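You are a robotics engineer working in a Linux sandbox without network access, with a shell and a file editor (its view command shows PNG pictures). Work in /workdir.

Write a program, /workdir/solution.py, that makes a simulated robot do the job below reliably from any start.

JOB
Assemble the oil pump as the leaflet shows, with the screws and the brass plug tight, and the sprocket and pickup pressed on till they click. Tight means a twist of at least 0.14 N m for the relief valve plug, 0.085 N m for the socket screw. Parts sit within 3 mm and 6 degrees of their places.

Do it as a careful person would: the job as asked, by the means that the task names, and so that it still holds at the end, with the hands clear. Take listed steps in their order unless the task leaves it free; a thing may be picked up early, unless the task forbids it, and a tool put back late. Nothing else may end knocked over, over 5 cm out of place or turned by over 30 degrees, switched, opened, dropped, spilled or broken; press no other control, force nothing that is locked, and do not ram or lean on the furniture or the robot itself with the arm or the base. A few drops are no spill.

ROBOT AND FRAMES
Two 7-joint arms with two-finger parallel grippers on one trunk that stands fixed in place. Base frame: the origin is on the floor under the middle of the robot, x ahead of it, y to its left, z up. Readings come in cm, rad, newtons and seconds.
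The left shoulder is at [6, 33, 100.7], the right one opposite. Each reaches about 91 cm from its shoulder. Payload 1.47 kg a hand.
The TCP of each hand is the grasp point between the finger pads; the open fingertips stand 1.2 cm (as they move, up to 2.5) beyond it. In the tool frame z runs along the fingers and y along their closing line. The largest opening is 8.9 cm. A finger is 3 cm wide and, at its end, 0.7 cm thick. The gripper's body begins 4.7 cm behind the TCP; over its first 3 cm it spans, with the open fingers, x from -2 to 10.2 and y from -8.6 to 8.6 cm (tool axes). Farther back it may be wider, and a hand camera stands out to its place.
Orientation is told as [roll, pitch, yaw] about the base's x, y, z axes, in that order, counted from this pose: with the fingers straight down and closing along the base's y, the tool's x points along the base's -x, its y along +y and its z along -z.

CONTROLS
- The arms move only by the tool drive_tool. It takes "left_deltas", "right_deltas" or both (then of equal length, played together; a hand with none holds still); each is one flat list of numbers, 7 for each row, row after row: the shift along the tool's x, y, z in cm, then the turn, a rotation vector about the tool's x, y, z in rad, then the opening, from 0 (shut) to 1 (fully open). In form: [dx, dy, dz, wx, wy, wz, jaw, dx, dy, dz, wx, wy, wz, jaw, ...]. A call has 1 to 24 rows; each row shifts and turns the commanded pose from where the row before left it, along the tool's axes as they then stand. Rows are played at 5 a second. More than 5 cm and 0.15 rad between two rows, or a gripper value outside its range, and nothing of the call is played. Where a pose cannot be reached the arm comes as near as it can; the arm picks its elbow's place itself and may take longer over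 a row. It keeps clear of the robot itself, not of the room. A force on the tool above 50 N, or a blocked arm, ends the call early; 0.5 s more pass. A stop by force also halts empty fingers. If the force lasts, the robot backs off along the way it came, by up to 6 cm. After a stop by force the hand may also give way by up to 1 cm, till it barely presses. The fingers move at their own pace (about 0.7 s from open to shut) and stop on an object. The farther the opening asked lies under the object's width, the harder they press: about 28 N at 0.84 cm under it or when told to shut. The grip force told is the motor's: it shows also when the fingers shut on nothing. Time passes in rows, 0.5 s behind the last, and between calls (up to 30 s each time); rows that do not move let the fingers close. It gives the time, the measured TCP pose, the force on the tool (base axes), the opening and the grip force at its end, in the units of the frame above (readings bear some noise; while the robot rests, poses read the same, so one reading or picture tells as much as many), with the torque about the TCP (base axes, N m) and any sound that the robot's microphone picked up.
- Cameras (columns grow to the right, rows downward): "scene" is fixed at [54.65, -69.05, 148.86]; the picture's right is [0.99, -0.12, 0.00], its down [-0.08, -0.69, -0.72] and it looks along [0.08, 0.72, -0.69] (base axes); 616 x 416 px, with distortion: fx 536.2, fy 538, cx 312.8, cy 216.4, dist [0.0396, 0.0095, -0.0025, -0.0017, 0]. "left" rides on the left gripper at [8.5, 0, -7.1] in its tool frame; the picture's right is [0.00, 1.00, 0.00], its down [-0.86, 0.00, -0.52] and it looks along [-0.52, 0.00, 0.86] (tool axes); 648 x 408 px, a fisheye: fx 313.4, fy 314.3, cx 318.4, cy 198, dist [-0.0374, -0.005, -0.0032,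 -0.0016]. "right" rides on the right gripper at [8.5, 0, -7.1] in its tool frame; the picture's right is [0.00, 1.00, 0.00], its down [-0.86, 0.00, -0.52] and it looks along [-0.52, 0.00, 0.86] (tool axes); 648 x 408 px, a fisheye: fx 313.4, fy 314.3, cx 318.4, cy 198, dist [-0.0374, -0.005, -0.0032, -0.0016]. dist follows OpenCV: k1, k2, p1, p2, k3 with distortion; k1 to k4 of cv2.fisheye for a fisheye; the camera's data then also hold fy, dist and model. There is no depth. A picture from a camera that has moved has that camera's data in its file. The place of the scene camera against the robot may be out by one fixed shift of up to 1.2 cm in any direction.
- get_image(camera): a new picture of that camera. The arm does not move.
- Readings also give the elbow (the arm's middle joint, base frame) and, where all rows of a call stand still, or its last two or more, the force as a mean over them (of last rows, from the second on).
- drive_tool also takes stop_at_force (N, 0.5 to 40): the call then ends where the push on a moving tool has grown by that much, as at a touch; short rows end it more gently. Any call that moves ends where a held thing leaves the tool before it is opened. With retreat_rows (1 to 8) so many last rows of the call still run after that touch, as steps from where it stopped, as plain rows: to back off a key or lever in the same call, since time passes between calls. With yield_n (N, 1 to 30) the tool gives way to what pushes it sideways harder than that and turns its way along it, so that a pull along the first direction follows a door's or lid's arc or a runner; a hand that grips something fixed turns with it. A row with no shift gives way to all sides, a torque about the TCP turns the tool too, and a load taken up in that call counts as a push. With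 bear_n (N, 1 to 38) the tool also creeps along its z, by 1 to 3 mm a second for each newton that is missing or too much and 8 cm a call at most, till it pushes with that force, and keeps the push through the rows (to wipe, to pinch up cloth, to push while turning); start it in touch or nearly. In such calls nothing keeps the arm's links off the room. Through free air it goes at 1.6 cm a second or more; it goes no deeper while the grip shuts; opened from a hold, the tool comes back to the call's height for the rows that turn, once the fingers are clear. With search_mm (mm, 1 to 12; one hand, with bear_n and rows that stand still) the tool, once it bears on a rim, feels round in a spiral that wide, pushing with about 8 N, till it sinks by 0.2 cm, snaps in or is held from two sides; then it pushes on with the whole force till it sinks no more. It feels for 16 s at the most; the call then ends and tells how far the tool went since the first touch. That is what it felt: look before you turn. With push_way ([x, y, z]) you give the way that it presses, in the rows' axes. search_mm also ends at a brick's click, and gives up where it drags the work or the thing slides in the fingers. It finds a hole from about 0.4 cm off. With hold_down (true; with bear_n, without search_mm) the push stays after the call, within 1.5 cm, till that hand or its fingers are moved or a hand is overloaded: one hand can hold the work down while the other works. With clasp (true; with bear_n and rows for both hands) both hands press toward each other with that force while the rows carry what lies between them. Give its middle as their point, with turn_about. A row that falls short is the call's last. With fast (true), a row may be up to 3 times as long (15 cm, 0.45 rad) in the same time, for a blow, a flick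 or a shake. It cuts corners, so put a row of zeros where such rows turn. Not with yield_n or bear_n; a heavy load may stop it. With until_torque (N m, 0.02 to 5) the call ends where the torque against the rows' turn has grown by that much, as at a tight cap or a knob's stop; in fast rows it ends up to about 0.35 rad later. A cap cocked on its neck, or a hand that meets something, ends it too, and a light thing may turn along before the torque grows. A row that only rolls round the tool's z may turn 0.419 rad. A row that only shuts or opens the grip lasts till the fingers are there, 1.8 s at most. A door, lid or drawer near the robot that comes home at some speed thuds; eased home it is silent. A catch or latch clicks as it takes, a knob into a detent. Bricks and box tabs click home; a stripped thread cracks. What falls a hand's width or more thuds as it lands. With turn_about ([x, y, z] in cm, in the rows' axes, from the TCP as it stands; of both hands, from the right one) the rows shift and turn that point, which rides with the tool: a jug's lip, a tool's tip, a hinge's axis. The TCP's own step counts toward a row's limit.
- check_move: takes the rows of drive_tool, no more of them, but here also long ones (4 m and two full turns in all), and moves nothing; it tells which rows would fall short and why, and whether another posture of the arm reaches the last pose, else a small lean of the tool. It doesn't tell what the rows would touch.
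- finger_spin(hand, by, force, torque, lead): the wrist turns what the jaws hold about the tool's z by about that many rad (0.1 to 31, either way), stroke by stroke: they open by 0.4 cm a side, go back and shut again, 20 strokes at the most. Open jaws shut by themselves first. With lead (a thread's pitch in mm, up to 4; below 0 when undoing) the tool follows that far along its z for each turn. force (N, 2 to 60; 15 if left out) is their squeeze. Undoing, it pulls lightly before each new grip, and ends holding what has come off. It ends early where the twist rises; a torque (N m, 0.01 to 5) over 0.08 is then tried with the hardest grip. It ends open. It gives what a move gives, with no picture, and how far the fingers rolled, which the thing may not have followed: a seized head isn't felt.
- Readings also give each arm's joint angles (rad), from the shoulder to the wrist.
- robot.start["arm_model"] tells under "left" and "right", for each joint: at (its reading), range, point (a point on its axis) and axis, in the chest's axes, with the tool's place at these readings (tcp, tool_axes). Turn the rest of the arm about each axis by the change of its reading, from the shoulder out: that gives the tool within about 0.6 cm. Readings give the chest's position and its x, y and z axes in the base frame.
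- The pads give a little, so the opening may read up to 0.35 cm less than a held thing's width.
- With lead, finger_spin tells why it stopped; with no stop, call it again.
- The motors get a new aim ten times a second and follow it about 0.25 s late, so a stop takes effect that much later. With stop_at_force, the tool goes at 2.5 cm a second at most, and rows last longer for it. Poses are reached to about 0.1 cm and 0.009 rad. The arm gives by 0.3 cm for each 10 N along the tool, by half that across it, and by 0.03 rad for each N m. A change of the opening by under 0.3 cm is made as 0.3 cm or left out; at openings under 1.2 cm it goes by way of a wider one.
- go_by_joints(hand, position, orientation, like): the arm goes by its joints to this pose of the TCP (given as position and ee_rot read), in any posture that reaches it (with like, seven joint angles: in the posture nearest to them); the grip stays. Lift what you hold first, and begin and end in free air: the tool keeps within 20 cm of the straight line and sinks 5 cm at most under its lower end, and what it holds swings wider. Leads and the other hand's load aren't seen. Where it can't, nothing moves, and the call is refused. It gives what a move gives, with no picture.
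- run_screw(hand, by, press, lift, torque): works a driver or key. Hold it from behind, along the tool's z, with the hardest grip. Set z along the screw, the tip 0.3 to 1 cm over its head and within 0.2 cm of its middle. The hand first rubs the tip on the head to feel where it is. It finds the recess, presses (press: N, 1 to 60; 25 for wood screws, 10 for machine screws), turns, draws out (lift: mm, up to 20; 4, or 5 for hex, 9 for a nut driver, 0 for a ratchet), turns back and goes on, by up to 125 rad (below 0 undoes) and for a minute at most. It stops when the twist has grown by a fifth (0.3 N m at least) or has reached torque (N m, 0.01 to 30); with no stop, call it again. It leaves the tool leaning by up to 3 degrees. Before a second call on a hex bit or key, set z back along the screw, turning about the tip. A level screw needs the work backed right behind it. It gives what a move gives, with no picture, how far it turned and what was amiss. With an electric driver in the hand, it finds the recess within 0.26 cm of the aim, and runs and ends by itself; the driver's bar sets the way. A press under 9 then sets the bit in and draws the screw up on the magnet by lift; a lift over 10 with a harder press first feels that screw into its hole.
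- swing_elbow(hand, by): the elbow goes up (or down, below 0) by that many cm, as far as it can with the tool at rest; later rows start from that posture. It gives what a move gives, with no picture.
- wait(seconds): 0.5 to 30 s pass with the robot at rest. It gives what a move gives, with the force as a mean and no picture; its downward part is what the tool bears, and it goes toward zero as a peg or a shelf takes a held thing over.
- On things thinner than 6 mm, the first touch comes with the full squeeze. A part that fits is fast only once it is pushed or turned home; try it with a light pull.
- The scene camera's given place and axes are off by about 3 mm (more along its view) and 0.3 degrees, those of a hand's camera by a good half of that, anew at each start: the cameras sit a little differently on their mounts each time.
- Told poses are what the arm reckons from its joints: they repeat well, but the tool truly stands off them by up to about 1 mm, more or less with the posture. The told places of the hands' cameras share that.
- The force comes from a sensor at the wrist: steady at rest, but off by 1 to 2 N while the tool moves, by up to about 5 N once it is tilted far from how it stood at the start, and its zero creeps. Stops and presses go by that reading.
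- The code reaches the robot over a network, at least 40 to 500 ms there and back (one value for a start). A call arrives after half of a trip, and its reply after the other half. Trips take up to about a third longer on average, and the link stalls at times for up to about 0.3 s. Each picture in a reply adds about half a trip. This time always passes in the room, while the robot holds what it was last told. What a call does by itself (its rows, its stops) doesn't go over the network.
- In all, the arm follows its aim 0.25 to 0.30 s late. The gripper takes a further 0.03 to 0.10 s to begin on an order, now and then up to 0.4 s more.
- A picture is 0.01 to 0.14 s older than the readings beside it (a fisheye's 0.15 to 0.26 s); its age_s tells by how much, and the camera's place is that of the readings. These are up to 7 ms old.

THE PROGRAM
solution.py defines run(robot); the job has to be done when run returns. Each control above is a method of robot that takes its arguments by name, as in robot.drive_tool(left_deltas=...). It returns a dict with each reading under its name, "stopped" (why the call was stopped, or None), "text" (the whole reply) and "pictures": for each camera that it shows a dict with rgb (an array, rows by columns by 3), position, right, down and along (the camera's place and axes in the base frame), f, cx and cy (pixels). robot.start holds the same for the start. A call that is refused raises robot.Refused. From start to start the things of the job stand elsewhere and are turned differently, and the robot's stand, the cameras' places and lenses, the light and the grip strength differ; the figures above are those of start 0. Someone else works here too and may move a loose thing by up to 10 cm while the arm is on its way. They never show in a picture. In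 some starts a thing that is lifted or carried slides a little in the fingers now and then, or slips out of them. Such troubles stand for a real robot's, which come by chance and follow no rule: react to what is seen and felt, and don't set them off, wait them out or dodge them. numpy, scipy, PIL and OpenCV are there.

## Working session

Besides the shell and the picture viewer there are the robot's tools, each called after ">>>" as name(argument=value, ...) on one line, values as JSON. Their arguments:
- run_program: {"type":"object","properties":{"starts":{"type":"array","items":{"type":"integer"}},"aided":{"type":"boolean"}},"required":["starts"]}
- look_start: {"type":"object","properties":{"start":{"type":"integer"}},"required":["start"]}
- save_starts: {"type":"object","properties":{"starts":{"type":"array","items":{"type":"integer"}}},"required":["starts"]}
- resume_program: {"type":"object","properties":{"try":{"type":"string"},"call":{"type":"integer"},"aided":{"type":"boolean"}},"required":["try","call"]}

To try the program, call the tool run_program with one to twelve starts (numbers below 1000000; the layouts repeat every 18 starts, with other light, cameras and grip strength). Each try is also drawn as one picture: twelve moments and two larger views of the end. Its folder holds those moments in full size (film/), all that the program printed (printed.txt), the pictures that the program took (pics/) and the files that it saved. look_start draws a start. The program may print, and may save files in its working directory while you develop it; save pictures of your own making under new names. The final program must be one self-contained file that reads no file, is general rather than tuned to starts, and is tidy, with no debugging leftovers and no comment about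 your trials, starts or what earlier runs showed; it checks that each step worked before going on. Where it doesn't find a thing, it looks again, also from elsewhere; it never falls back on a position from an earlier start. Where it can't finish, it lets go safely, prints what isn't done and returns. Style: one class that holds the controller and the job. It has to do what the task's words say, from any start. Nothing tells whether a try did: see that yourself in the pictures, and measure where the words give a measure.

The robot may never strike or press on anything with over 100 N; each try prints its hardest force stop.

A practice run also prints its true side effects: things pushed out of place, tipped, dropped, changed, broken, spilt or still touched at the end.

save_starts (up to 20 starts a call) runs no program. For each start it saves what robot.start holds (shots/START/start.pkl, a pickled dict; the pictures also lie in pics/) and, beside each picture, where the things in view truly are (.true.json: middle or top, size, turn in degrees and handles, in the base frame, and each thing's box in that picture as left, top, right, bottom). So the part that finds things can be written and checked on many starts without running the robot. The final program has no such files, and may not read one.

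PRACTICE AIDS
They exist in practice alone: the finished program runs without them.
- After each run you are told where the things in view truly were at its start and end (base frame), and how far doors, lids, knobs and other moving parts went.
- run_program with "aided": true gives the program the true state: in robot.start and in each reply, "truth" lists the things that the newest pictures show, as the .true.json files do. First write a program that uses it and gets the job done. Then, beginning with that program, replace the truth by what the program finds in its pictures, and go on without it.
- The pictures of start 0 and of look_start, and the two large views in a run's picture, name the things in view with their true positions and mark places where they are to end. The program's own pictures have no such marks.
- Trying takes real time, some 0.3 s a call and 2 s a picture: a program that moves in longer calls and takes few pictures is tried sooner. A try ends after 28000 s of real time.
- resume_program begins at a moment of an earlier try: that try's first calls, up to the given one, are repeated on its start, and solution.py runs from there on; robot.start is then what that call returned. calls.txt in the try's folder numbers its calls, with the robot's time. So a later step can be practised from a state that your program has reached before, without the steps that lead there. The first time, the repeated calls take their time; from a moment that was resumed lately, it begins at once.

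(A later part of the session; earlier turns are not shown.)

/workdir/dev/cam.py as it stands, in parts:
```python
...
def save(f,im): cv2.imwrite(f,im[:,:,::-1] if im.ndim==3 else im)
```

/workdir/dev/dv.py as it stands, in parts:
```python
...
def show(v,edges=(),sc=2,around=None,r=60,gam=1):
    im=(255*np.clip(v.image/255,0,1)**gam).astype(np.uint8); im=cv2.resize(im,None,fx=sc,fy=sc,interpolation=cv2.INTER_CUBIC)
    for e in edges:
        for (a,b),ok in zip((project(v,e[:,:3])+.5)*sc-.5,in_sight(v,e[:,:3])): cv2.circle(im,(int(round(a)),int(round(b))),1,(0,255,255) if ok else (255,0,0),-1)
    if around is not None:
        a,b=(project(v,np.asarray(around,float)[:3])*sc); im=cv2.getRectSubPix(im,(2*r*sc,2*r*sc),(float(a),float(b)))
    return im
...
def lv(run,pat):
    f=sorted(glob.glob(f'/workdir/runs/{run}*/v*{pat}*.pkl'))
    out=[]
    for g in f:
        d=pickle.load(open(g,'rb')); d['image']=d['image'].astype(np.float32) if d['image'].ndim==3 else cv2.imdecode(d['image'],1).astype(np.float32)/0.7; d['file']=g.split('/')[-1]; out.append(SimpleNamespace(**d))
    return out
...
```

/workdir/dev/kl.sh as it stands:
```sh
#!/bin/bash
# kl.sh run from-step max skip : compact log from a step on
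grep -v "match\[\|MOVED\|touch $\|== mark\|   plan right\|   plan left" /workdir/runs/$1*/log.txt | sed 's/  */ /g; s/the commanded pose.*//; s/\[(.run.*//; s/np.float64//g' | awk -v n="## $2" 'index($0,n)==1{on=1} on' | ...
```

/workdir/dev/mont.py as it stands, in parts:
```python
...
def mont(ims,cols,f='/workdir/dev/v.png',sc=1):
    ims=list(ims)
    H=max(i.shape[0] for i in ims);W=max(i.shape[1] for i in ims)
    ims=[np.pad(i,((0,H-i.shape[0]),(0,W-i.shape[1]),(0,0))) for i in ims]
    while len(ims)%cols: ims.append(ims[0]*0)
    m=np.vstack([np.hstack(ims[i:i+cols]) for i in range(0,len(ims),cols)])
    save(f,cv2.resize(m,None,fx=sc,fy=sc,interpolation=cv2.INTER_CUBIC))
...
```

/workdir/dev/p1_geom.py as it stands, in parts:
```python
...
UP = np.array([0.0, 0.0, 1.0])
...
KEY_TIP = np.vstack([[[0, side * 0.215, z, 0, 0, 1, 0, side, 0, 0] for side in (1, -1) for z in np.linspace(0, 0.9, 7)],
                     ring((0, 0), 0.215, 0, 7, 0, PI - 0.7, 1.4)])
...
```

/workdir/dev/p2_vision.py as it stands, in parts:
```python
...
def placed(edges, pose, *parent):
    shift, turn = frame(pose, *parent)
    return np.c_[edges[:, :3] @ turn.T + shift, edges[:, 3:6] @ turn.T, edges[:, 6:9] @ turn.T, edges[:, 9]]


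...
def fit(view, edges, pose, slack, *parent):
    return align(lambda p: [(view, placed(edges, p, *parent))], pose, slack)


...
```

```bash
cd /workdir/dev && cat harness.py full.py && W=420 ./kl.sh 035_start108 "tighten screw 1" 70
```

```text
import pickle, base64, time, traceback
np.set_printoptions(precision=2, suppress=True, linewidth=170)
SNAP = True
class Dev(PumpAssembly):
    n = 0; tag = ''; done = 0; pics = 0
    def call(self, control, **a):
        self.n += 1
        try: super().call(control, **a)
        finally:
            r = self.state
            stop = (r['stopped'] or '').split(';')[0].replace('the force on the tool changed by as much as was asked', 'touch')
            extra = {k: v for k, v in r.items() if k in ('heard', 'fingers rolled') or 'first touch' in k}
            self.watch(r)
            if stop or extra: print('      [%d %.0fs]' % (self.n, r['clock']), control, stop, extra or '')
    TN = {'spindle': 'idler spindle', 'dowel': 'dowel pin', 'plunger': 'relief plunger', 'spring': 'relief spring', 'cover': 'pump cover', 'screw': 'socket screw',
          'plug': 'relief valve plug', 'sprocket': 'drive sprocket', 'pickup': 'oil pickup', 'key': 't-handle hex key', 'housing': 'pump housing'}
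    def watch(self, r):
        T = r.get('truth') or []
        seen = vars(self).setdefault('seen', {})
        for hand, h in self.held.items():
            ts = [t for t in T if h and t['name'].lower() == self.TN.get(h.name, h.name)]
            if ts:
                o, ax = self.held_frame(hand); c = o + ax[:, 2] * tallness(h.name) / 2
                t = min(ts, key=lambda t: np.linalg.norm(t['centre'] - c)); d = (t['centre'] - c) @ self.pose(hand)[1]
                if not hasattr(h, 'last') or np.linalg.norm(d - h.last[0]) > 0.17 or abs(t['tilt'] - h.last[1]) > 3:
                    print('      true[%d %.0fs]' % (self.n, r['clock']), h.name, d, 'tilt', t['tilt'], 'w', self.width(hand), 'F', r[hand + '_gripper_force']); h.last = d, t['tilt']
        for t in T:
            if t['name'] in ('pump housing', 'pump cover', 'idler gear', 'drive sprocket') and not any(h and self.TN.get(h.name, h.name) == t['name'] for h in self.held.values()):
                c = np.array(t['centre']); old = seen.setdefault(t['name'], c)
                if np.linalg.norm(c - old) > 1.0 and min(np.linalg.norm(c - self.pose(h)[0]) for h in SIDE) > 9: print('      MOVED[%d %.0fs]' % (self.n, r['clock']), t['name'], old, c)
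                seen[t['name']] = c
    def look(self, hand):
        self.n += 1; robot = self.robot; got = {}
        class Tap:
            def __getattr__(s, k): return getattr(robot, k)
            def get_image(s, **a): got.update(robot.get_image(**a)); return got
        self.robot = Tap()
        try: v = super().look(hand)
        finally: self.robot = robot
        d = dict(vars(v)); d['image'] = cv2.imencode('.png', np.clip(v.image * 0.7, 0, 255).astype(np.uint8))[1]
        d.update(truth=got.get('truth'), where=dict(self.where), held=self.held[hand], fitted=list(self.fitted), stock=self.stock, bench=self.bench[hand])
        pickle.dump(d, open('v%04d_%s.pkl' % (self.n, self.tag or (self.held[hand].name if self.held[hand] else '')), 'wb'))
        return v
    def snap(self, hand, tag):
        old, self.tag = self.tag, tag; v = self.look(hand); self.tag = old; return v
    def mark(self, name):
        self.call('wait', seconds=0.5)
        d = {k: v for k, v in vars(self).items() if k not in ('robot', 'state', 'drop')}
        pickle.dump(d, open('mark_%s.pkl' % name, 'wb')); print('== mark', name, 'call', self.n, 't', self.state['clock'])
    def restore(self):
        if STATE and self.state['clock'] > 1:
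            new = self.stock; vars(self).update(pickle.loads(base64.b64decode(STATE[min(STATE, key=lambda t: abs(t - self.state['clock']))])))
            self.stock = {k: v[len(v) - len(self.stock[k]):] for k, v in new.items()}
            self.fitted = [(a, tuple(b), c) for a, b, c in self.fitted]
    def match(self, view, name, centre, span, yaws, extra=()):
        ms = super().match(view, name, centre, span, yaws, extra)
        for m in ms[:1]:
            if np.ndim(span) == 0 or m.merit > 0.6: print('    match[%d]' % self.n, name, np.max(span), m.pose, '%.2f %.2f' % (m.share, m.merit))
        return ms
    def grip(self, hand, name, *a):
        try: super().grip(hand, name, *a)
        finally: print('   grip', hand, name, self.width(hand), self.force(hand), self.held[hand] and self.held[hand].foot)
        if SNAP: self.snap(hand, 'grip ' + name)
    def inspect(self, hand, *a):
        h = self.held[hand]; f, a0 = h.foot, h.axes; super().inspect(hand, *a)
        print('   inspect', h.foot, h.foot - f, Rotation.from_matrix(h.axes @ a0.T).as_rotvec())
    def gauge(self, hand):
        a = self.held[hand].foot; super().gauge(hand); print('   gauge', self.held[hand].foot - a)
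    def truth_of(self, name, near):
        ts = [t for t in self.state.get('truth') or [] if t['name'].lower() == self.TN.get(name, name)]
        t = min(ts, key=lambda t: np.linalg.norm(t['centre'] - near), default=None)
        return t and (t['centre'], t['tilt'])
    def look_round(self, name, place, distance, span):
        self.tag = 'round%d %s' % (distance, name); t0 = time.time(); p = super().look_round(name, place, distance, span); self.tag = ''
        print('   round[%d]' % self.n, name, place, '%.2f' % p.merit, *((p.middle, 'tilt %.0f' % np.degrees(np.arccos(p.axes[2, 2])), 'TRUE', self.truth_of(name, p.middle)) if p.merit else ()))
        return p
    def plan_pick(self, hand, part):
        t0 = time.time(); p = super().plan_pick(hand, part)
        print('   plan_pick', hand, *(('aside %.1f' % (p.yaw - outward(hand, p.goal)), 'pitch %.0f' % np.degrees(-p.lean @ heading(p.yaw)), p.local, 'open %.1f' % p.opening, p.proper) if p else (None,)), '%.0fs' % (time.time() - t0))
        return p
    def lay_down(self, hand, opening):
        super().lay_down(hand, opening); y, l = self.stance(hand); print('   laid', self.last_place, 'pitch %.0f' % np.degrees(-l @ heading(y)))
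    def insert(self, hand, hole, mouth, depth, turn=0.0, lodged=None, thing='housing'):
        n = self.n; super().insert(hand, hole, mouth, depth, turn, lodged, thing)
        print('   inserted', thing, '%.2f of %.2f' % (mouth - self.height(hand, self.held[hand].foot, thing), depth), 'calls', self.n - n, (self.point(hand, self.held[hand].foot) - at(self.where[thing], hole))[:2])
    def press(self, hand, local, limit, floor, wiggle=0.0):
        a = self.height(hand, local); super().press(hand, local, limit, floor, wiggle); print('   press', limit, wiggle, '%.2f -> %.2f' % (a, self.height(hand, local)), self.force(hand))
    def push_home(self, *a, **o):
        r = super().push_home(*a, **o); print('   excess %.2f' % r); return r
    def twist(self, hand, local, torque):
        n = self.n; r = super().twist(hand, local, torque); print('   twist', r, self.n - n, 'z %.2f' % self.height(hand, local)); return r
    def roll(self, hand, angles, local, **o):
        r = super().roll(hand, angles, local, **o)
        if len(angles) == 3: print('%.2f' % self.state[hand + '_wrist_torque'][2], end=' ')
        return r
    def drive(self, hand, rows, **o):
        r = super().drive(hand, rows, **o)
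        if 'bear_n' in o: print('    stroke', (self.point(hand, o['turn_about']) - self.where['housing'][:3]) @ spin(self.where['housing'][3]), self.force(hand))
        return r
    def travel(self, hand, target, *a, **o):
        try: super().travel(hand, target, *a, **o)
        except RuntimeError:
            print('   travel', hand, target.tcp, '%.2f' % (target.yaw - outward(hand, target.tcp)), target.lean, 'at', self.pose(hand)[0], self.stance(hand), self.state[hand + '_joint angles']); raise
        q = self.state[hand + '_joint angles']
        if abs(q[4]) > 1.4 or abs(q[2]) > 1.5: print('    posture', hand, np.array(q))
    def calibrate(self, hand):
        super().calibrate(hand); print('   cal', self.where['housing'], self.mount[hand][:3], self.mount[hand][3:] * 100)
    def plan_grip(self, hand, name):
        p = super().plan_grip(hand, name); print('    plan', hand, name, np.degrees(p.yaw).round(), np.degrees(p.lean).round(), p.ready); return p
def run(robot, J=Dev, last=99):
    j=J(robot); j.restore(); import sys,io
    out=sys.stdout; sys.stdout=open('log.txt','w',buffering=1); end='ALL DONE'; mis=[]
    for k,(name,step) in enumerate(j.steps()):
        if k<j.done or k>=last: continue
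        print('##',name)
        for tries in range(6):
            try:
                if tries: j.regroup()
                step(); break
            except Exception as e:
                mis.append('%s: %s (%d)'%(name,e,j.n)); print('!!',mis[-1],[(t.name,t.lineno) for t in traceback.extract_tb(e.__traceback__)])
                if not isinstance(e,(RuntimeError,robot.Refused)): tries=9; break
        else: tries=9
        if tries==9: end='FAIL'; break
        j.done=k+1; j.mark(str(k+1))
    print(end); sys.stdout=out; print(end,mis)
## tighten screw 1
 grip right key 1.57 [-1.14 0.28 0.37] [-0.07 0. 9.84]
 g-0.01 i[-0.11 0.05 9.83] 5.04 4.97 5.19 4.91 5.1 4.84 4.81 4.76 4.71 4.68 5.65 5.31 g0.63 i[-0.24 0.02 10.46] 4.84 4.58 5.17 4.86 g0.27 i[-0.17 0.07 10.72] g0.01 i[-0.24 0.06 10.73]
 inserted key block 3.37 of 3.45 calls 6 [ 0.05 -0.11]
 grip right key 1.57 [-1.52 0.53 0.45] [0.01 0.01 9.78]
 g-0.06 i[-0.15 0.07 9.72] 4.63 4.56 4.57 4.49 4.49 STOP 4.46
-0.06 -0.01 0.00 0.05 0.10 0.12 0.15 twist True 8 z 4.46
## tighten screw 2
 g0.05 i[-0.15 0.05 9.77] 4.95 4.89 5.9 5.88 g0.54 i[ 0. -0. 10.31] 5.39 5.39 5.4 5.36 5.38 5.36 g0.07 i[ 0. -0. 10.38] 5.13 5.14 5.13 5.15 g-0.16 i[-0. -0. 10.22] 5.36 5.35 5.35 5.35 g0.07 i[-0. -0. 10.29] 5.35 5.34 5.37 5.34 g0.08 i[-0. -0. 10.37] 5.22 5.22 5.18 5.22 g-0.08 i[-0. -0. 10.29] 5.21 5.24 5.22 5.23 g-0.05 i[ 0. 0. 10.24] 5.42 5.42 5.39 4.34 5.26 5.18 g0.13 i[-0. 0. 10.37] 5.23 5.19 5.18 5.18 g-0.02 i[-0
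!! tighten screw 2: the screw does not get tight (1277) 
 g0.07 i[ 0. -0. 10.37] p3.96 p3.97 p3.98 p3.97 p3.97 g1.03 p3.97 p3.98 p3.98 p3.99 p3.97 p4.00 p3.95 p3.98 p3.97 p3.95 p3.98 p3.95 p3.95 p3.94 p3.93 p3.94 p3.95 p3.95 p3.95 p3.92
 laid [52.7 -8. 76.32] pitch 72
 round[1489] key [52.7 -8. 75. ] 0.02 [61.31 -0.7 81.49] tilt 49 TRUE None
 round[1499] key [57. 0. 75.] 0.74 [52.05 -4.79 77.43] tilt 69 TRUE None
 round[1509] key [52.05 -4.79 77.43] 0.67 [51.99 -5.02 77.43] tilt 69 TRUE None
 plan_pick right aside 1.3 pitch -30 [0. 0. 1.8] open 2.5 True 3s
 grip right key 1.6 [-1.41 1.31 1.08] [-6.03 0.03 9.22]
 g-0.16 i[-5.9 0.03 9.06] p4.63 p4.62 p4.57 p2.91
 inserted key block 1.36 of 3.45 calls 54 [-0.04 -0.2 ]
 grip right key 1.57 [-0.99 1.87 -0.16] [0.1 0.03 9.8 ]
 g0.46 i[ 0.39 0.03 10.26] 5.07 5.09 5.09 5.09 g-0.08 i[ 0.42 0.04 10.18] 4.82 4.75 4.75 4.67 4.9 4.6 4.58 4.51 4.73 4.43 STOP 4.42
-0.05 -0.01 0.00 0.05 0.09 0.11 0.12 0.16 twist True 9 z 4.42
## tighten screw 3
 g-0.04 i[ 1.05 -0.06 10.14] g-0.01 i[ 1.05 -0.06 10.13] p4.68 p4.55 p4.54 p4.51 p4.52 g0.53 p3.98 p3.98 p3.97 p3.99 p3.99 p3.97 p3.98 p3.96 p3.97 p3.99 p3.96 p3.98 p3.98 p3.98 p3.95 p3.96 p3.98 p3.95 p3.96 p3.97
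!! tighten screw 3: the key does not go into its place (1874) 
 g0.02 i[ 0.26 0. 10.68] p4.00 p0.57
 inserted key block 3.49 of 3.45 calls 34 [0.15 0.3 ]
 grip right key 1.57 [-0.93 2.56 -0.87] [0.02 0.01 9.76]
 [1944 3653s] drive_tool stopped in row 4 (right hand): the held thing left the tool 
 travel right [52.53 -1.12 85.61] 0.98 [0. 0.] at [52.63 -1.07 89.13] ((-1.5640000000000005), array([0., 0.])) [0.522, 0.386, 0.091, 1.759, -0.044, 0.997, -0.949]
!! tighten screw 3: the key slipped out of the right hand (1944) 
 round[1966] key [52.63 -1.07 75. ] 0.40 [ 49.96 -14.96 74.78] tilt 87 TRUE None
 round[1976] key [ 49.96 -14.96 74.78] 0.46 [ 50.03 -15.07 74.78] tilt 87 TRUE None
 round[1986] key [57. 0. 75.] 0.63 [ 49.98 -15.14 74.78] tilt 87 TRUE None
 round[1996] key [ 49.98 -15.14 74.78] 0.65 [ 50.44 -15.32 75.46] tilt 179 TRUE None
 plan_pick right aside -2.4 pitch -30 [0.7 0. 1.8] open 2.6 False 9s
 grip right key 1.6 [-0.94 2.29 -1. ] [-3.77 -0.2 -5.95]
 laid [52.7 -8. 78.47] pitch 60
 round[2025] key [52.7 -8. 75. ] 0.44 [51.46 -5.1 77.4 ] tilt 69 TRUE None
 round[2035] key [51.46 -5.1 77.4 ] 0.50 [52.31 -4.69 77.61] tilt 88 TRUE None
 plan_pick right aside 0.6 pitch 72 [0. 0. 1.8] open 2.5 True 2s
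 grip right key 1.6 [-1.43 1.39 -1.16] [ 2.58 -0. 11.08]
!! tighten screw 3: the key does not touch the bench (2049) 
 posture right [-0.65 0.52 0.53 2.4 1.62 0.96 -2.87]
 laid [ 52.7 -14. 76.47] pitch 72
 round[2081] key [ 52.7 -14. 75. ] 0.43 [ 48.51 -21.92 74.78] tilt 87 TRUE None
 round[2091] key [ 48.51 -21.92 74.78] 0.61 [ 48.44 -21.97 74.78] tilt 87 TRUE None
 plan_pick right aside 2.3 pitch 30 [-0.7 0. 1.12] open 8.0 True 2s
 grip right key 7.28 [0.02 2.37 1.84] [ 7.32 -0.01 6.41]
 posture right [ 0.5 0.45 0.48 2.04 -1.44 1.17 -0.81]
 posture right [ 0.51 0.47 0.47 2.03 -1.45 1.17 -0.79]
 g-0.02 i[ 7.09 -0.04 6.71]
 posture right [ 0.06 0.53 0.16 1.81 -1.76 0.58 -1.03]
 p4.00 p3.98 p3.96 p3.92 p3.87
 posture right [ 0.11 0.53 0.1 1.81 -1.73 0.56 -1.05]
 p3.86 p3.83 p3.82 p3.81 p3.80 p3.60
 inserted key block 0.47 of 0.55 calls 70 [ 0.15 -0.1 ]
 [2179 4141s] drive_tool {'heard': 'thud'}
 grip right key 5.52 [-1.42 1.68 -0.74] None
!! tighten screw 3: the right hand did not get hold of the key (2194) 
 round[2219] key [ 75.49 -26.5 75. ] 0.79 [ 81.42 -29.63 74.78] tilt 87 TRUE None
 round[2229] key [ 81.42 -29.63 74.78] 0.74 [ 81.44 -29.51 74.77] tilt 87 TRUE None
 plan_pick right aside -0.5 pitch 30 [-0.7 0. 1.12] open 8.0 True 1s
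 grip right key 7.2 [-1.27 1.02 2.97] [7.34 0.02 6.47]
 g-0.09 i[ 7.35 -0.18 6.18]
 posture right [ 0.45 0.57 -0.32 1.77 -1.58 0.39 -1.04]
 p3.64
 inserted key block 0.46 of 0.55 calls 8 [-0.14 -0.01]
 grip right key 1.57 [-0.74 2.42 -0.96] [-0.08 0. 9.77]
 g-0.01 i[ 0.05 -0. 9.76] 5.22 4.93 5.26 5.2 g0.32 i[ 0.14 0.06 10.08] 5.47 5.41 5.76 5.36 5.37 5.27 5.27 5.2 5.18 5.11 5.1 5.03 STOP 5. g0.59 i[ 0.05 -0.1 10.67] g-0.02 i[ 0.05 0.01 10.65]
```

```bash
cd /workdir/dev && cat dv.py && cat p2_vision.py | sed -n 1,146p && ls ../runs/035_start108*/ | head -20 && ls ../runs/035_start108*/ | grep -i key | tr '\n' ' '
```

```text
import sys,json,glob,time; sys.path.insert(0,'/workdir/dev')
from mont import mont,load,save
exec(open('/workdir/dev/p1_geom.py').read()+open('/workdir/dev/p2_vision.py').read()+open('/workdir/dev/p2b_fallen.py').read()+open('/workdir/dev/p3_job.py').read())
np.set_printoptions(precision=3,suppress=True,linewidth=160)
def mkview(P,h):
    r=P['read']; R=Rotation.from_euler('xyz',r[h+'_ee_rot']).as_matrix()@np.diag([-1.,1,-1])
    im=cv2.GaussianBlur(P['rgb'].astype(np.float32),(0,0),0.6); im*=110/np.median(im[60:300,120:520].mean(2))
    return SimpleNamespace(image=im,origin=np.array(P['position']),axes=np.stack([P['right'],P['down'],P['along']],1),focal=np.array([P['f'],P['fy']]),centre=np.array([P['cx'],P['cy']]),dist=np.array(P['dist']),tcp=np.array(r[h+'_position']),tool=R,width=r[h+'_grip_width'])
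def truth(s):
    T={}
    for c in ['scene','left','right']:
        for t in json.load(open(f'/workdir/shots/{s%18}/pics/000_{c}.true.json'))['things']: T[t['name']]=t
    o={}
    for a,b in(('housing','pump housing'),('cover','pump cover'),('idler gear','idler gear'),('sprocket','drive sprocket')):
        p=np.array([*T[b]['centre'][:2],74,np.radians(T[b]['yaw'])])
        if a=='housing': p[:2]-=1.35*heading(p[3])
        o[a]=p
    o['pin rack']=np.array([61.6,18.5,74,0]);o['screw rack']=np.array([61.5,-23.5,74,0]);o['key block']=np.array([75.55,-26.5,74,0])
    return o
def show(v,edges=(),sc=2,around=None,r=60,gam=1):
    im=(255*np.clip(v.image/255,0,1)**gam).astype(np.uint8); im=cv2.resize(im,None,fx=sc,fy=sc,interpolation=cv2.INTER_CUBIC)
    for e in edges:
        for (a,b),ok in zip((project(v,e[:,:3])+.5)*sc-.5,in_sight(v,e[:,:3])): cv2.circle(im,(int(round(a)),int(round(b))),1,(0,255,255) if ok else (255,0,0),-1)
    if around is not None:
        a,b=(project(v,np.asarray(around,float)[:3])*sc); im=cv2.getRectSubPix(im,(2*r*sc,2*r*sc),(float(a),float(b)))
    return im
import pickle
def lv(run,pat):
    f=sorted(glob.glob(f'/workdir/runs/{run}*/v*{pat}*.pkl'))
    out=[]
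    for g in f:
        d=pickle.load(open(g,'rb')); d['image']=d['image'].astype(np.float32) if d['image'].ndim==3 else cv2.imdecode(d['image'],1).astype(np.float32)/0.7; d['file']=g.split('/')[-1]; out.append(SimpleNamespace(**d))
    return out
def tipview(v,sc=4,r=70,gam=0.7,edges=(),z=2.8):
    im=show(v,edges,sc,v.tcp+v.tool@np.array([0,0,z]),r,gam); cv2.putText(im,v.file[:-4],(4,16),0,0.55,(255,255,0),1); return im


# Seeing. A view is a fisheye picture with its camera's place and the pose of the hand that carries it.

def project(view, points):
    x, y, z = np.moveaxis((points - view.origin) @ view.axes, -1, 0)
    r = np.hypot(x, y) + 1e-9
    t = np.arctan2(r, z)
    scale = t * np.polyval([*view.dist[::-1], 1.0], t * t) / r
    return np.stack([x * scale, y * scale], -1) * view.focal + view.centre


def remounted(view, error):
    """The view with its camera shifted and turned in its own axes."""
    return SimpleNamespace(**{**vars(view), "origin": view.origin + view.axes @ error[:3],
                              "axes": view.axes @ Rotation.from_rotvec(error[3:]).as_matrix()})


def in_sight(view, points):
    """Which points are in the picture and not behind the hand's own fingers."""
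    uv = project(view, points)
    height, width = view.image.shape[:2]
    clear = ((uv > 4) & (uv < [width - 5, height - 30])).all(-1) & (np.linalg.norm(uv - view.centre, axis=-1) < 305)
    eye = (view.origin - view.tcp) @ view.tool
    rays = (points - view.origin) @ view.tool + 1e-9
    gap, tip = view.width / 2, fingertip(view.width)
    for low, high in (([-1.55, gap, tip - 4.2], [1.55, gap + 0.75, tip]),
                      ([-1.3, gap + 0.5, -4.7], [1.3, gap + 1.6, tip - 1.3]),
                      ([-1.9, gap + 0.4, -4.7], [1.9, gap + 4.2, tip - 3.6])):
        for mirror in ([1, 1, 1], [1, -1, 1]):
            a, b = (np.multiply(low, mirror) - eye) / rays, (np.multiply(high, mirror) - eye) / rays
            enter, leave = np.minimum(a, b).max(-1), np.maximum(a, b).min(-1)
            clear &= ~((enter < leave) & (enter < 0.99))
    return clear


def sample(view, uv):
    uv = uv.astype(np.float32)
    return cv2.remap(view.image, uv[..., 0], uv[..., 1], cv2.INTER_LINEAR, borderMode=cv2.BORDER_REPLICATE)


def frame(pose, parent=(np.zeros(3), np.eye(3))):
    """The origin and axes of a pose that is given in a parent frame; a fifth and sixth number tilt it about x and y."""
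    turn = spin(pose[3])
    if len(pose) > 4:
        turn = Rotation.from_rotvec([pose[4], pose[5], 0]).as_matrix() @ turn
    return parent[0] + parent[1] @ pose[:3], parent[1] @ turn


def placed(edges, pose, *parent):
    shift, turn = frame(pose, *parent)
    return np.c_[edges[:, :3] @ turn.T + shift, edges[:, 3:6] @ turn.T, edges[:, 6:9] @ turn.T, edges[:, 9]]


def trace(view, edges, reach):
    """Looks across each edge point for the real edge: its pixel, the way across, and its contrast."""
    uv = project(view, edges[:, :3])
    along = unit(project(view, edges[:, :3] + 0.01 * edges[:, 3:6]) - uv)
    across = along[:, ::-1] * [1, -1]
    across *= np.where(((project(view, edges[:, :3] + 0.01 * edges[:, 6:9]) - uv) * across).sum(1) < 0, -1, 1)[:, None]
    steps = np.arange(-reach - 1, reach + 1.01, 0.5)
    line = uv[:, None] + steps[:, None] * across[:, None]
    colours = sum(sample(view, line + k * along[:, None]) for k in (-0.7, 0, 0.7)) / 3
    change, steps = colours[:, 2:] - colours[:, :-2], steps[1:-1]
    contrast = np.where(edges[:, 9:] == 0, np.linalg.norm(change, axis=2) / 3 ** 0.5, change.mean(2) * edges[:, 9:])
    before, here, after = contrast[:, :-2], contrast[:, 1:-1], contrast[:, 2:]
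    peaks = np.where((here >= before) & (here > after), np.maximum(here, 0), 0)
    rows = np.arange(len(edges))
    best = rows, (np.sqrt(peaks) * np.exp(-0.5 * (steps[1:-1] / reach) ** 2)).argmax(1)
    bend = np.minimum(before[best] - 2 * here[best] + after[best], -1e-6)
    offset = steps[1:-1][best[1]] + np.clip(0.25 * (before[best] - after[best]) / bend, -0.25, 0.25)
    return uv + offset[:, None] * across, across, peaks[best]


def align(scenes, start, slack, reaches=(4, 2.5, 1.5)):
    """Fits numbers so that the outlines of scenes(numbers), a list of (view, outline), lie on the
    pictures' edges. Each number stays within about its slack of start, or is fixed if that is 0.
    Gives the numbers and the share of the edge points in sight that met an edge."""
    start, slack = np.asarray(start, float), np.asarray(slack, float)
    free, steps = slack > 0, np.zeros(np.count_nonzero(slack))

    def numbers(steps):
        values = start.copy()
        values[free] += steps * slack[free]
        return values

    def misses(steps):
        return np.concatenate([((project(view, edges[keep, :3]) - uv) * across).sum(1)
                               for (view, edges), (keep, uv, across) in zip(scenes(numbers(steps)), found)]
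                              + [0.3 * steps])

    for reach in reaches:
        found, expected = [], 0
        for view, edges in scenes(numbers(steps)):
            uv, across, contrast = trace(view, edges, reach)
            visible = in_sight(view, edges[:, :3])
            keep = visible & (contrast > 3.0)
            found.append((keep, uv[keep], across[keep]))
            expected += max(visible.sum(), 0.4 * len(edges))
        steps = least_squares(misses, steps, loss="cauchy", f_scale=reach / 4, xtol=1e-4, ftol=1e-4, max_nfev=25).x
    return numbers(steps), np.count_nonzero(abs(misses(steps)[:-len(steps)]) < 0.6) / expected


def fit(view, edges, pose, slack, *parent):
    return align(lambda p: [(view, placed(edges, p, *parent))], pose, slack)


def edge_field(view, corner, cells, z, cell):
    """The picture's edges on a level plane, as complex numbers of twice their angle."""
    gx, gy = np.meshgrid(np.arange(cells[0]), np.arange(cells[1]), indexing="ij")
    points = np.stack([corner[0] + gx * cell, corner[1] + gy * cell, np.full(gx.shape, z)], -1)
    image = cv2.GaussianBlur(sample(view, project(view, points)), (0, 0), 0.6)
    dx, dy = np.gradient(image, axis=(0, 1))
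    slope = dx + 1j * dy
    field = (slope ** 2).mean(2) / ((abs(slope) ** 2).mean(2) + 4.0 ** 2)
    return (field * in_sight(view, points)).astype(np.complex64)


def search(view, edges, z, centre, span, yaws, cell=0.15, count=4):
    """The best poses of an outline that stands on the height z within span of centre, with their scores."""
    pad = int(np.hypot(edges[:, 0], edges[:, 1]).max() / cell) + 2
    nx, ny = (2 * np.broadcast_to(span, 2) / cell + 1).astype(int)
    corner = np.subtract(centre[:2], span)
    fields = {h: edge_field(view, corner - pad * cell, (nx + 2 * pad, ny + 2 * pad), z + h, cell)
              for h in set(edges[:, 2])}
    best, best_yaw = np.full((nx, ny), -1, np.float32), np.zeros((nx, ny))
    for yaw in yaws:
        turned = placed(edges, np.array([0, 0, 0, yaw]))
        total = np.zeros((nx, ny), np.complex64)
        for (i, j), h, way in zip(np.rint(turned[:, :2] / cell).astype(int) + pad, edges[:, 2],
                                  ((turned[:, 6] - 1j * turned[:, 7]) ** 2).astype(np.complex64)):
            total += fields[h][i:i + nx, j:j + ny] * way
        score = total.real / len(edges)
        best_yaw[score > best] = yaw
        best = np.maximum(best, score)
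    poses, apart = [], int(1.0 / cell)
    for _ in range(count):
        i, j = np.unravel_index(best.argmax(), best.shape)
        poses.append((np.array([corner[0] + i * cell, corner[1] + j * cell, z, best_yaw[i, j]]), float(best[i, j])))
        best[max(i - apart, 0):i + apart, max(j - apart, 0):j + apart] = -1
    return poses


def all_yaws(name, edges):
    period = SYMMETRY.get(name, 2 * PI)
    return np.linspace(0, period, int(period * np.hypot(edges[:, 0], edges[:, 1]).mean() / 0.2) + 2, endpoint=False)
calls.txt
film
film.png
log.txt
mark_1.pkl
mark_10.pkl
mark_11.pkl
mark_12.pkl
mark_13.pkl
mark_14.pkl
mark_15.pkl
mark_16.pkl
mark_17.pkl
mark_18.pkl
mark_19.pkl
mark_2.pkl
mark_20.pkl
mark_21.pkl
mark_22.pkl
mark_23.pkl
v0910_grip key.pkl v0918_key.pkl v0921_key.pkl v0952_key.pkl v0956_key.pkl v0973_key.pkl v0980_key.pkl v0998_grip key.pkl v1006_key.pkl v1009_key.pkl v1041_key.pkl v1044_key.pkl v1059_key.pkl v1063_key.pkl v1082_key.pkl v1086_key.pkl v1102_key.pkl v1106_key.pkl v1121_key.pkl v1125_key.pkl v1140_key.pkl v1144_key.pkl v1159_key.pkl v1163_key.pkl v1178_key.pkl v1182_key.pkl v1202_key.pkl v1206_key.pkl v1222_key.pkl v1226_key.pkl v1245_key.pkl v1249_key.pkl v1264_key.pkl v1268_key.pkl v1283_key.pkl v1286_key.pkl v1293_key.pkl v1483_round17 key.pkl v1486_round17 key.pkl v1489_round17 key.pkl v1493_round17 key.pkl v1496_round17 key.pkl v1499_round17 key.pkl v1503_round9 key.pkl v1506_round9 key.pkl v1509_round9 key.pkl v1521_grip key.pkl v1531_key.pkl v1600_grip key.pkl v1608_key.pkl v1611_key.pkl v1626_key.pkl v1630_key.pkl v1671_key.pkl v1677_key.pkl v1880_key.pkl v1883_key.pkl v1890_key.pkl v1940_grip key.pkl v1960_round17 key.pkl v1963_round17 key.pkl v1966_round17 key.pkl v1970_round9 key.pkl v1973_round9 key.pkl v1976_round9 key.pkl v1980_round17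 key.pkl v1983_round17 key.pkl v1986_round17 key.pkl v1990_round9 key.pkl v1993_round9 key.pkl v1996_round9 key.pkl v2004_grip key.pkl v2019_round17 key.pkl v2022_round17 key.pkl v2025_round17 key.pkl v2029_round9 key.pkl v2032_round9 key.pkl v2035_round9 key.pkl v2043_grip key.pkl v2055_key.pkl v2058_key.pkl v2075_round17 key.pkl v2078_round17 key.pkl v2081_round17 key.pkl v2085_round9 key.pkl v2088_round9 key.pkl v2091_round9 key.pkl v2099_grip key.pkl v2108_key.pkl v2213_round17 key.pkl v2216_round17 key.pkl v2219_round17 key.pkl v2223_round9 key.pkl v2226_round9 key.pkl v2229_round9 key.pkl v2237_grip key.pkl v2247_key.pkl v2270_grip key.pkl v2278_key.pkl v2281_key.pkl v2295_key.pkl v2299_key.pkl v2333_key.pkl v2339_key.pkl v2358_grip key.pkl v2366_key.pkl v2369_key.pkl v2389_key.pkl v2392_key.pkl v2395_key.pkl v2449_key.pkl 
```

```bash
cd /workdir/dev && cat mont.py && cat > t.py <<'E'
from dv import *
V=[v for v in lv('035_start108','_key') if int(v.file[1:5]) in (1006,1041,1059,1082,1283,1608,1671,1677)]
ims=[]
for v in V:
    up=v.held.axes[:,2]; c=np.array([0,1.,0]); ax=np.c_[np.cross(c,up),c,up]
    o=v.tcp+v.tool@v.held.foot
    e=placed(KEY_TIP,np.zeros(6),(o,v.tool@ax))
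    im=show(v,[e],5,o+0.5*UP,32,0.7); cv2.putText(im,v.file[:5]+str(v.held.foot.round(2)),(4,16),0,0.45,(255,255,0),1); ims.append(im)
    print(v.file,[ (t['centre'],t['tilt']) for t in v.truth or [] if 'key' in t['name'].lower() and 'block' not in t['name'].lower()])
save(mont(ims,4))
E
python3 t.py
```

```text
import sys; sys.path.insert(0,'/workdir/dev')
from cam import *
def mont(ims,cols,f='/workdir/dev/v.png',sc=1):
    ims=list(ims)
    H=max(i.shape[0] for i in ims);W=max(i.shape[1] for i in ims)
    ims=[np.pad(i,((0,H-i.shape[0]),(0,W-i.shape[1]),(0,0))) for i in ims]
    while len(ims)%cols: ims.append(ims[0]*0)
    m=np.vstack([np.hstack(ims[i:i+cols]) for i in range(0,len(ims),cols)])
    save(f,cv2.resize(m,None,fx=sc,fy=sc,interpolation=cv2.INTER_CUBIC))
def crop(P,X,r,sc=4,gam=1):
    u,v=proj(P,X); im=cv2.getRectSubPix(P['rgb'],(2*r,2*r),(float(u),float(v)))
    im=cv2.resize(im,None,fx=sc,fy=sc,interpolation=cv2.INTER_CUBIC)
    return (255*(im/255.)**gam).astype(np.uint8)
v1006_key.pkl []
v1041_key.pkl []
v1059_key.pkl []
v1082_key.pkl []
v1283_key.pkl []
v1608_key.pkl []
v1671_key.pkl []
v1677_key.pkl []Traceback (most recent call last):
  File "/workdir/dev/t.py", line 10, in <module>
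    save(mont(ims,4))
    ~~~~^^^^^^^^^^^^^
TypeError: save() missing 1 required positional argument: 'im'
```

```bash
cd /workdir/dev && sed -i 's/save(mont(ims,4))/mont(ims,4)/' t.py && python3 t.py >/dev/null
```

```text
(no output)
```

View /workdir/dev/v.png

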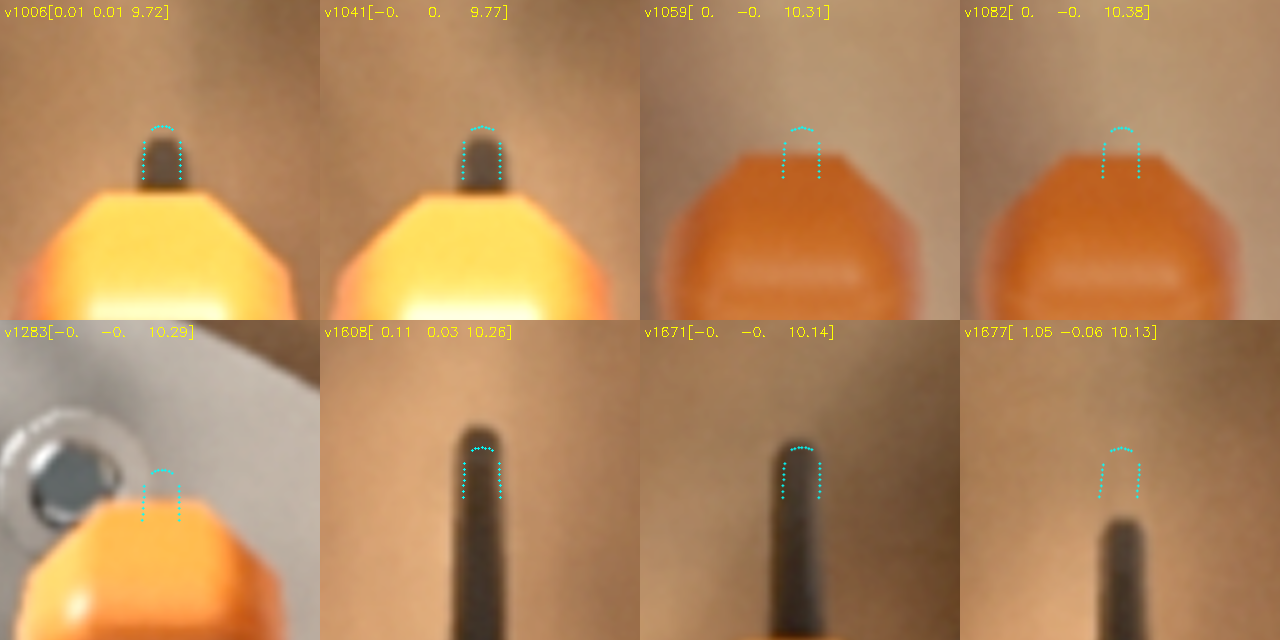

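```bash
cd /workdir/dev && cat > t.py <<'E'
from dv import *
V=[v for v in lv('035_start108','_key') if int(v.file[1:5]) in (1671,1677)]
for v in V:
    up=v.held.axes[:,2]; c=np.array([0,1.,0]); ax=np.c_[np.cross(c,up),c,up]
    o=v.tcp+v.tool@v.held.foot
    print(v.file,v.held.foot,v.held.axes.round(2).tolist())
    for x in (0,.3,-.3,.6,-.6):
      for y in (0,.2,-.2):
        r=fit(v,KEY_TIP,[x,y,0,0,0,0],[.2,.15,0,0,0,0],(o,v.tool@ax)); print(x,y,r[0][:2],'%.2f'%r[1],end=' | ')
      print()
E
python3 t.py; grep -n "tighten screw 3" -A8 ../runs/035_start108*/log.txt | head -20
```

```text
v1671_key.pkl [-0.    -0.    10.141] [[-0.0, 1.0, -0.01], [1.0, 0.0, -0.02], [0.01, -0.0, -1.0]]
0 0 [-0.089 -0.097] 0.57 | 0 0.2 [-0.08  -0.122] 0.71 | 0 -0.2 [-0.089 -0.096] 0.57 | 
0.3 0 [-0.087 -0.094] 0.57 | 0.3 0.2 [0.218 0.335] 0.38 | 0.3 -0.2 [-0.087 -0.096] 0.57 | 
-0.3 0 [-0.087 -0.088] 0.57 | -0.3 0.2 [-0.298  0.409] 0.19 | -0.3 -0.2 [-0.085 -0.096] 0.57 | 
0.6 0 [ 0.599 -0.045] 0.10 | 0.6 0.2 [0.282 0.341] 0.38 | 0.6 -0.2 [-1.094 -0.051] 0.67 | 
-0.6 0 [-0.556 -0.019] 0.19 | -0.6 0.2 [-0.585 -0.031] 0.33 | -0.6 -0.2 [-0.577 -0.024] 0.33 | 
v1677_key.pkl [ 1.046 -0.056 10.126] [[-0.0, 1.0, -0.01], [1.0, 0.0, -0.03], [0.02, -0.0, -1.0]]
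0 0 [0.007 0.099] 0.19 | 0 0.2 [0.147 0.103] 0.38 | 0 -0.2 [ 0.  -0.2] 0.00 | 
0.3 0 [0.15  0.103] 0.38 | 0.3 0.2 [0.426 0.084] 0.33 | 0.3 -0.2 [ 0.286 -0.311] 0.10 | 
-0.3 0 [-0.295  0.048] 0.05 | -0.3 0.2 [-0.309  0.049] 0.10 | -0.3 -0.2 [-0.3 -0.2] 0.00 | 
0.6 0 [0.687 0.033] 0.29 | 0.6 0.2 [0.64  0.045] 0.33 | 0.6 -0.2 [ 0.582 -0.374] 0.14 | 
-0.6 0 [-0.6  0. ] 0.00 | -0.6 0.2 [-0.6    0.196] 0.10 | -0.6 -0.2 [-0.6 -0.2] 0.00 | 
524:## tighten screw 3
525-      [1668 3205s] drive_tool stopped in row 19 (right hand): touch 
526-   gauge [-0.   -0.   -0.04]
527-   inspect [ 1.05 -0.06 10.14] [ 1.05 -0.06 -0.01] [-0. -0.  0.]
528-      [1674 3215s] drive_tool stopped in row 19 (right hand): touch 
529-   gauge [-0.    0.   -0.01]
530-   inspect [ 1.05 -0.06 10.13] [0. 0. 0.] [ 0.  0. -0.]
531-      [1685 3230s] drive_tool stopped in row 4 (right hand): touch 
532-   press 4 0.14 4.68 -> 4.68 [-1.3  1.7  1.7]
--
583:!! tighten screw 3: the key does not go into its place (1874) [('run', 1845), ('tighten_screw', 1635), ('put_back', 1325), ('insert', 1808), ('insert', 1437)]
584-    match[1880] housing 1.0 [59.8  -1.43 73.88 -1.55] 0.56 0.81
585-    match[1880] housing 11.0 [59.8  -1.43 73.88 -1.55] 0.56 0.81
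586-    match[1883] sprocket 1.0 [ 64.04 -11.32  73.91  -0.05] 0.55 0.68
587-      [1887 3558s] drive_tool stopped in row 20 (right hand): touch 
588-   gauge [ 0.   -0.    0.02]
589-   inspect [ 0.26  0.   10.68] [-0.79  0.16  0.  ] [ 0. -0. -0.]
590-      [1895 3570s] drive_tool stopped in row 6 (right hand): touch 
591-   press 4 0.14 4.00 -> 4.00 [-0.6  2.4 -0.1]
--
```

```bash
cd /workdir/dev && W=330 ./kl.sh 035_start122 "tighten screw 3" 14; echo =====; W=330 ./kl.sh 035_start107 "tighten screw 1" 34
```

```text
## tighten screw 3
 g0.01 i[-0. 0. 9.62] T883[ 0.24 13.6 12.12]t1 5.06 4.96 5.36 4.95 g0.05 i[0. 0. 9.67] T899[ 0.17 13.43 12.03]t1 5.25 5.26 T907[ 0.24 13.6 12.05]t1 5.28 5.27 g-0.01 i[-0. 0. 9.66] T917[ 0.08 13.42 12.07]t1 T921[ 0.24 13.55 12.08]t1 4.92 4.87 5.21 5.21 g0.03 i[-0. -0. 9.69] T936[ 0.09 13.4 12.07]t1 T937[ 0.25 13.57 12.1 ]t1 5.12 
-0.07 0.00 0.00 0.00 0.11 0.11 0.15 twist True 8 z 4.42
## tighten screw 4
 T1030[ 0.11 13.44 12.07]t1 g0.02 i[ 0. -0. 9.62] T1033[ 0.26 13.51 12.06]t1 5.23 5.08 5.22 5.22 T1046[ 0.11 13.6 12.09]t1 T1049[ 0.22 13.59 12.23]t1 g-0.16 i[ 0. -0. 9.46] T1057[ 0.2 13.43 12.22]t1 5.35 5.32 4.96 4.87 5.25 5.24 T1069[ 0.15 13.59 12.21]t1 g-0.05 i[-0. -0. 9.41] 5.31 5.19 5.31 5.28 g-0.01 i[-0. -0. 9.4] T1097[ 0.
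 travel right [45.26 -6.6 78.75] -1.73 [-49.75 -23.88] at [ 50.72 -2.34 118.86] ((-5.081715808402891), array([-0.1 , 0.03])) [0.564, 0.66, -0.021, 0.41, 0.108, 2.143, 2.543]
!! tighten screw 4: the right arm fell short of its aim (1217) 
 T1221[ 3.5 254.54 305.46]t31 T1261[ 3.39 254.61 305.4 ]t60 T1277[ 3.42 254.66 305.45]t66 T1278[ 3.4 254.71 305.47]t76 T1279[ 3.39 254.7 305.46]t92
 travel right [45.26 -6.6 78.75] -1.73 [-49.75 -23.88] at [ 61.88 -17.01 131.37] ((-3.4445883327570535), array([ 0.3 , -1.58])) [0.871, 1.065, -1.093, 0.36, -0.768, 1.89, 0.138]
!! tighten screw 4: there is no room to put the key down (1280) 
 T1293[ 3.45 254.68 305.48]t64 T1294[ 3.38 254.65 305.46]t39 T1295[ 3.38 254.54 305.53]t24 T1296[ 3.49 254.51 305.51]t30 T1332[ 3.43 254.62 305.37]t29 T1334[ 3.37 254.69 305.48]t76 T1347[ 3.4 254.72 305.48]t80 T1349[ 3.46 254.68 305.48]t86 T1351[ 3.46 254.46 305.65]t91 T1352[ 3.44 254.56 305.41]t31
 travel right [45.26 -6.6 78.75] -1.73 [-49.75 -23.88] at [ 60.28 -22.37 132.46] ((-2.9327673195738826), array([0.5 , 0.23])) [0.176, 1.201, -3.06, 1.112, -3.06, 2.512, 0.056]
!! tighten screw 4: there is no room to put the key down (1353) 
 travel right [55.29 -3.33 93. ] 0.00 [0.47 0.28] at [ 60.37 -20.32 134.21] ((-2.8938915266873826), array([0.47, 0.23])) [0.143, 0.557, -3.056, -0.061, -3.054, 2.011, 0.014]
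=====
## tighten screw 1
 grip right key 1.57 [ 0.55 -0.74 1.21] [ 0.13 -0.01 9.75]
 T713[0.12 0.05 0.08]t2 g0.05 i[0.03 0.06 9.81] 5.26 4.96 4.96 4.87 5. 4.83 5.03 4.76 4.82 4.69 4.8 4.62 4.68 4.58 5. 4.91 g0.39 i[-0.06 -0.1 10.19] 5.09 4.68 4.76 4.51 5.44 5.38 g0.62 i[-0.08 -0.06 10.82] g-0.01 i[-0.1 -0.01 10.81]
 inserted key block 3.32 of 3.45 calls 4 [0.08 0.04]
 grip right key 1.57 [ 1.43 -0.92 1.62] [0.05 0. 9.84]
 T812[-0.25 0.01 0.03]t4 T815[-0.05 -0.03 0.51]t6 T818[-0.08 -0.06 0.05]t6 g0.48 i[ 0.37 -0.04 10.32] 5.19 4.8 4.78 4.79 g-0.03 i[ 0.5 -0.05 10.3 ] 5.1 4.84 4.85 4.86 g0. i[ 0.49 -0.04 10.3 ] 4.91 4.83 4.85 4.82 g0.01 i[ 0.45 -0.1 10.31] 5.04 4.82 5.53 5.07 g0.7 i[ 0.51 -0.16 11.01] g-0.01 i[ 0.44 -0.1 11. ]
 inserted key block 1.85 of 3.45 calls 4 [0.01 0.05]
 grip right key 1.59 [ 1.29 -0.73 1.07] [0.01 0.04 9.79]
 T920[-0.15 0.02 0.03]t4 g0. i[ 0.04 -0.03 9.79] 5. 4.42 4.49 STOP 4.4
-0.09 0.00 -0.01 0.04 0.12 0.12 0.14 0.16 twist True 9 z 4.40
## tighten screw 2
 g-0.01 i[-0.03 0.01 9.79] 5.21 4.91 5.16 5.2 g-0.08 i[ 0.06 -0.04 9.71] 5.38 5.04 5.2 4.93 5.22 5.11 g0.87 i[ 0.38 -0.01 10.58] g0.02 i[ 0.27 -0.03 10.6 ] p2.91 p2.30
 inserted key block 1.78 of 3.45 calls 21 [ 0.54 -0.13]
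 grip right key 1.57 [ 2.19 -0.88 1.68] [-0.11 0. 9.75]
 T1039[-0.18 0.02 0.04]t4 g-0.02 i[-0.13 -0.06 9.74] 5.27 4.78 5.31 5.05 g0.26 i[ 0.24 -0.06 10. ] 5.22 4.9 4.95 4.65 4.82 4.6 4.82 4.58 g-0.02 i[ 0.16 -0.05 9.99] 5.29 4.66 4.88 4.49 4.7 4.44 4.64 STOP 4.66
-0.01 0.00 0.00 0.01 0.00 0.00 0.00 0.00 0.00 0.00 0.00 -0.01 0.00 0.00 0.00 0.00 0.00 0.00 -0.01 twist False 20 z 4.67
 g-0.03 i[-0.01 0.07 9.95] 5.45 4.56 4.84 STOP 4.49
-0.01 0.00 0.00 0.06 0.25 twist True 6 z 4.58
## tighten screw 3
 g-0.03 i[0.05 0.04 9.92] 5.35 5. 5.3 4.93 5.24 4.88 5.13 4.83 5.07 4.85 g0.03 i[ 0.05 -0.04 9.96] 5.45 4.76 5.14 4.87 g0.15 i[ 0.1 -0.04 10.1 ] 5.43 4.76 5.18 4.69 5.49 5.45 g0.46 i[ 0.55 -0.08 10.57] g-0. i[ 0.4 -0.04 10.57]
 inserted key block 1.74 of 3.45 calls 4 [-0.08 0.05]
 grip right key 1.57 [ 1.51 -0.98 2.06] [-0.07 -0.03 9.76]
 T1263[0.25 0.02 0.07]t4 g0.05 i[-0.27 -0. 9.81] 5.47 5.18 5.44 5.18 g0.18 i[-0.25 -0. 9.99] 5.41 5.02 5.33 5.35 g0.33 i[-0. -0. 10.32] 5.49 5.14 5.51 4.88 5.26 4.82 5.04 4.83 g1.02 i[-0.81 -0.49 11.34] g0.04 i[-0.25 -0.95 11.38] p4.04 p4.01 p4.02 p4.02 p4.01 g0.03 p3.98 p3.98 p3.98 p3.99 p3.99 p3.99 p3.99 p3.98 p3.97 p3.97 p3.9
!! tighten screw 3: the key does not go into its place (1511) 
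 T1518[0.01 0.59 0.06]t21 g0.01 i[-1. -1.12 11.42] p4.10 p4.09 p4.08 p4.08 p4.10 g0.09 p3.97 p3.98 p4.01 p3.98 p3.97 p3.98 p3.97 p3.99 p3.97 p3.99 p3.97 p3.97 p3.99 p3.99 p4.00 p4.00 p3.98 p3.98 p3.97 p3.98
 posture right [-0.33 0.49 0.34 2.33 1.67 1.03 -2.8 ]
 laid [52.7 -8. 76.37] pitch 72
 round[1698] key [52.7 -8. 75. ] 0.82 [ 52.19 -10.48 77.43] tilt 69 TRUE None
 round[1708] key [ 52.19 -10.48 77.43] 0.73 [ 52.14 -10.47 77.43] tilt 69 TRUE None
 plan_pick right aside 0.8 pitch 30 [0. 0. 1.8] open 2.5 True 3s
 grip right key 1.59 [ 1.91 -0.06 2.43] [6.04 0.02 9.23]
 g-0.16 i[ 5.8 -0.23 9.17]
 inserted key block 3.36 of 3.45 calls 4 [ 0. -0.08]
 grip right key 1.59 [ 2.02 -0.31 2.43] [0.02 0. 9.73]
```

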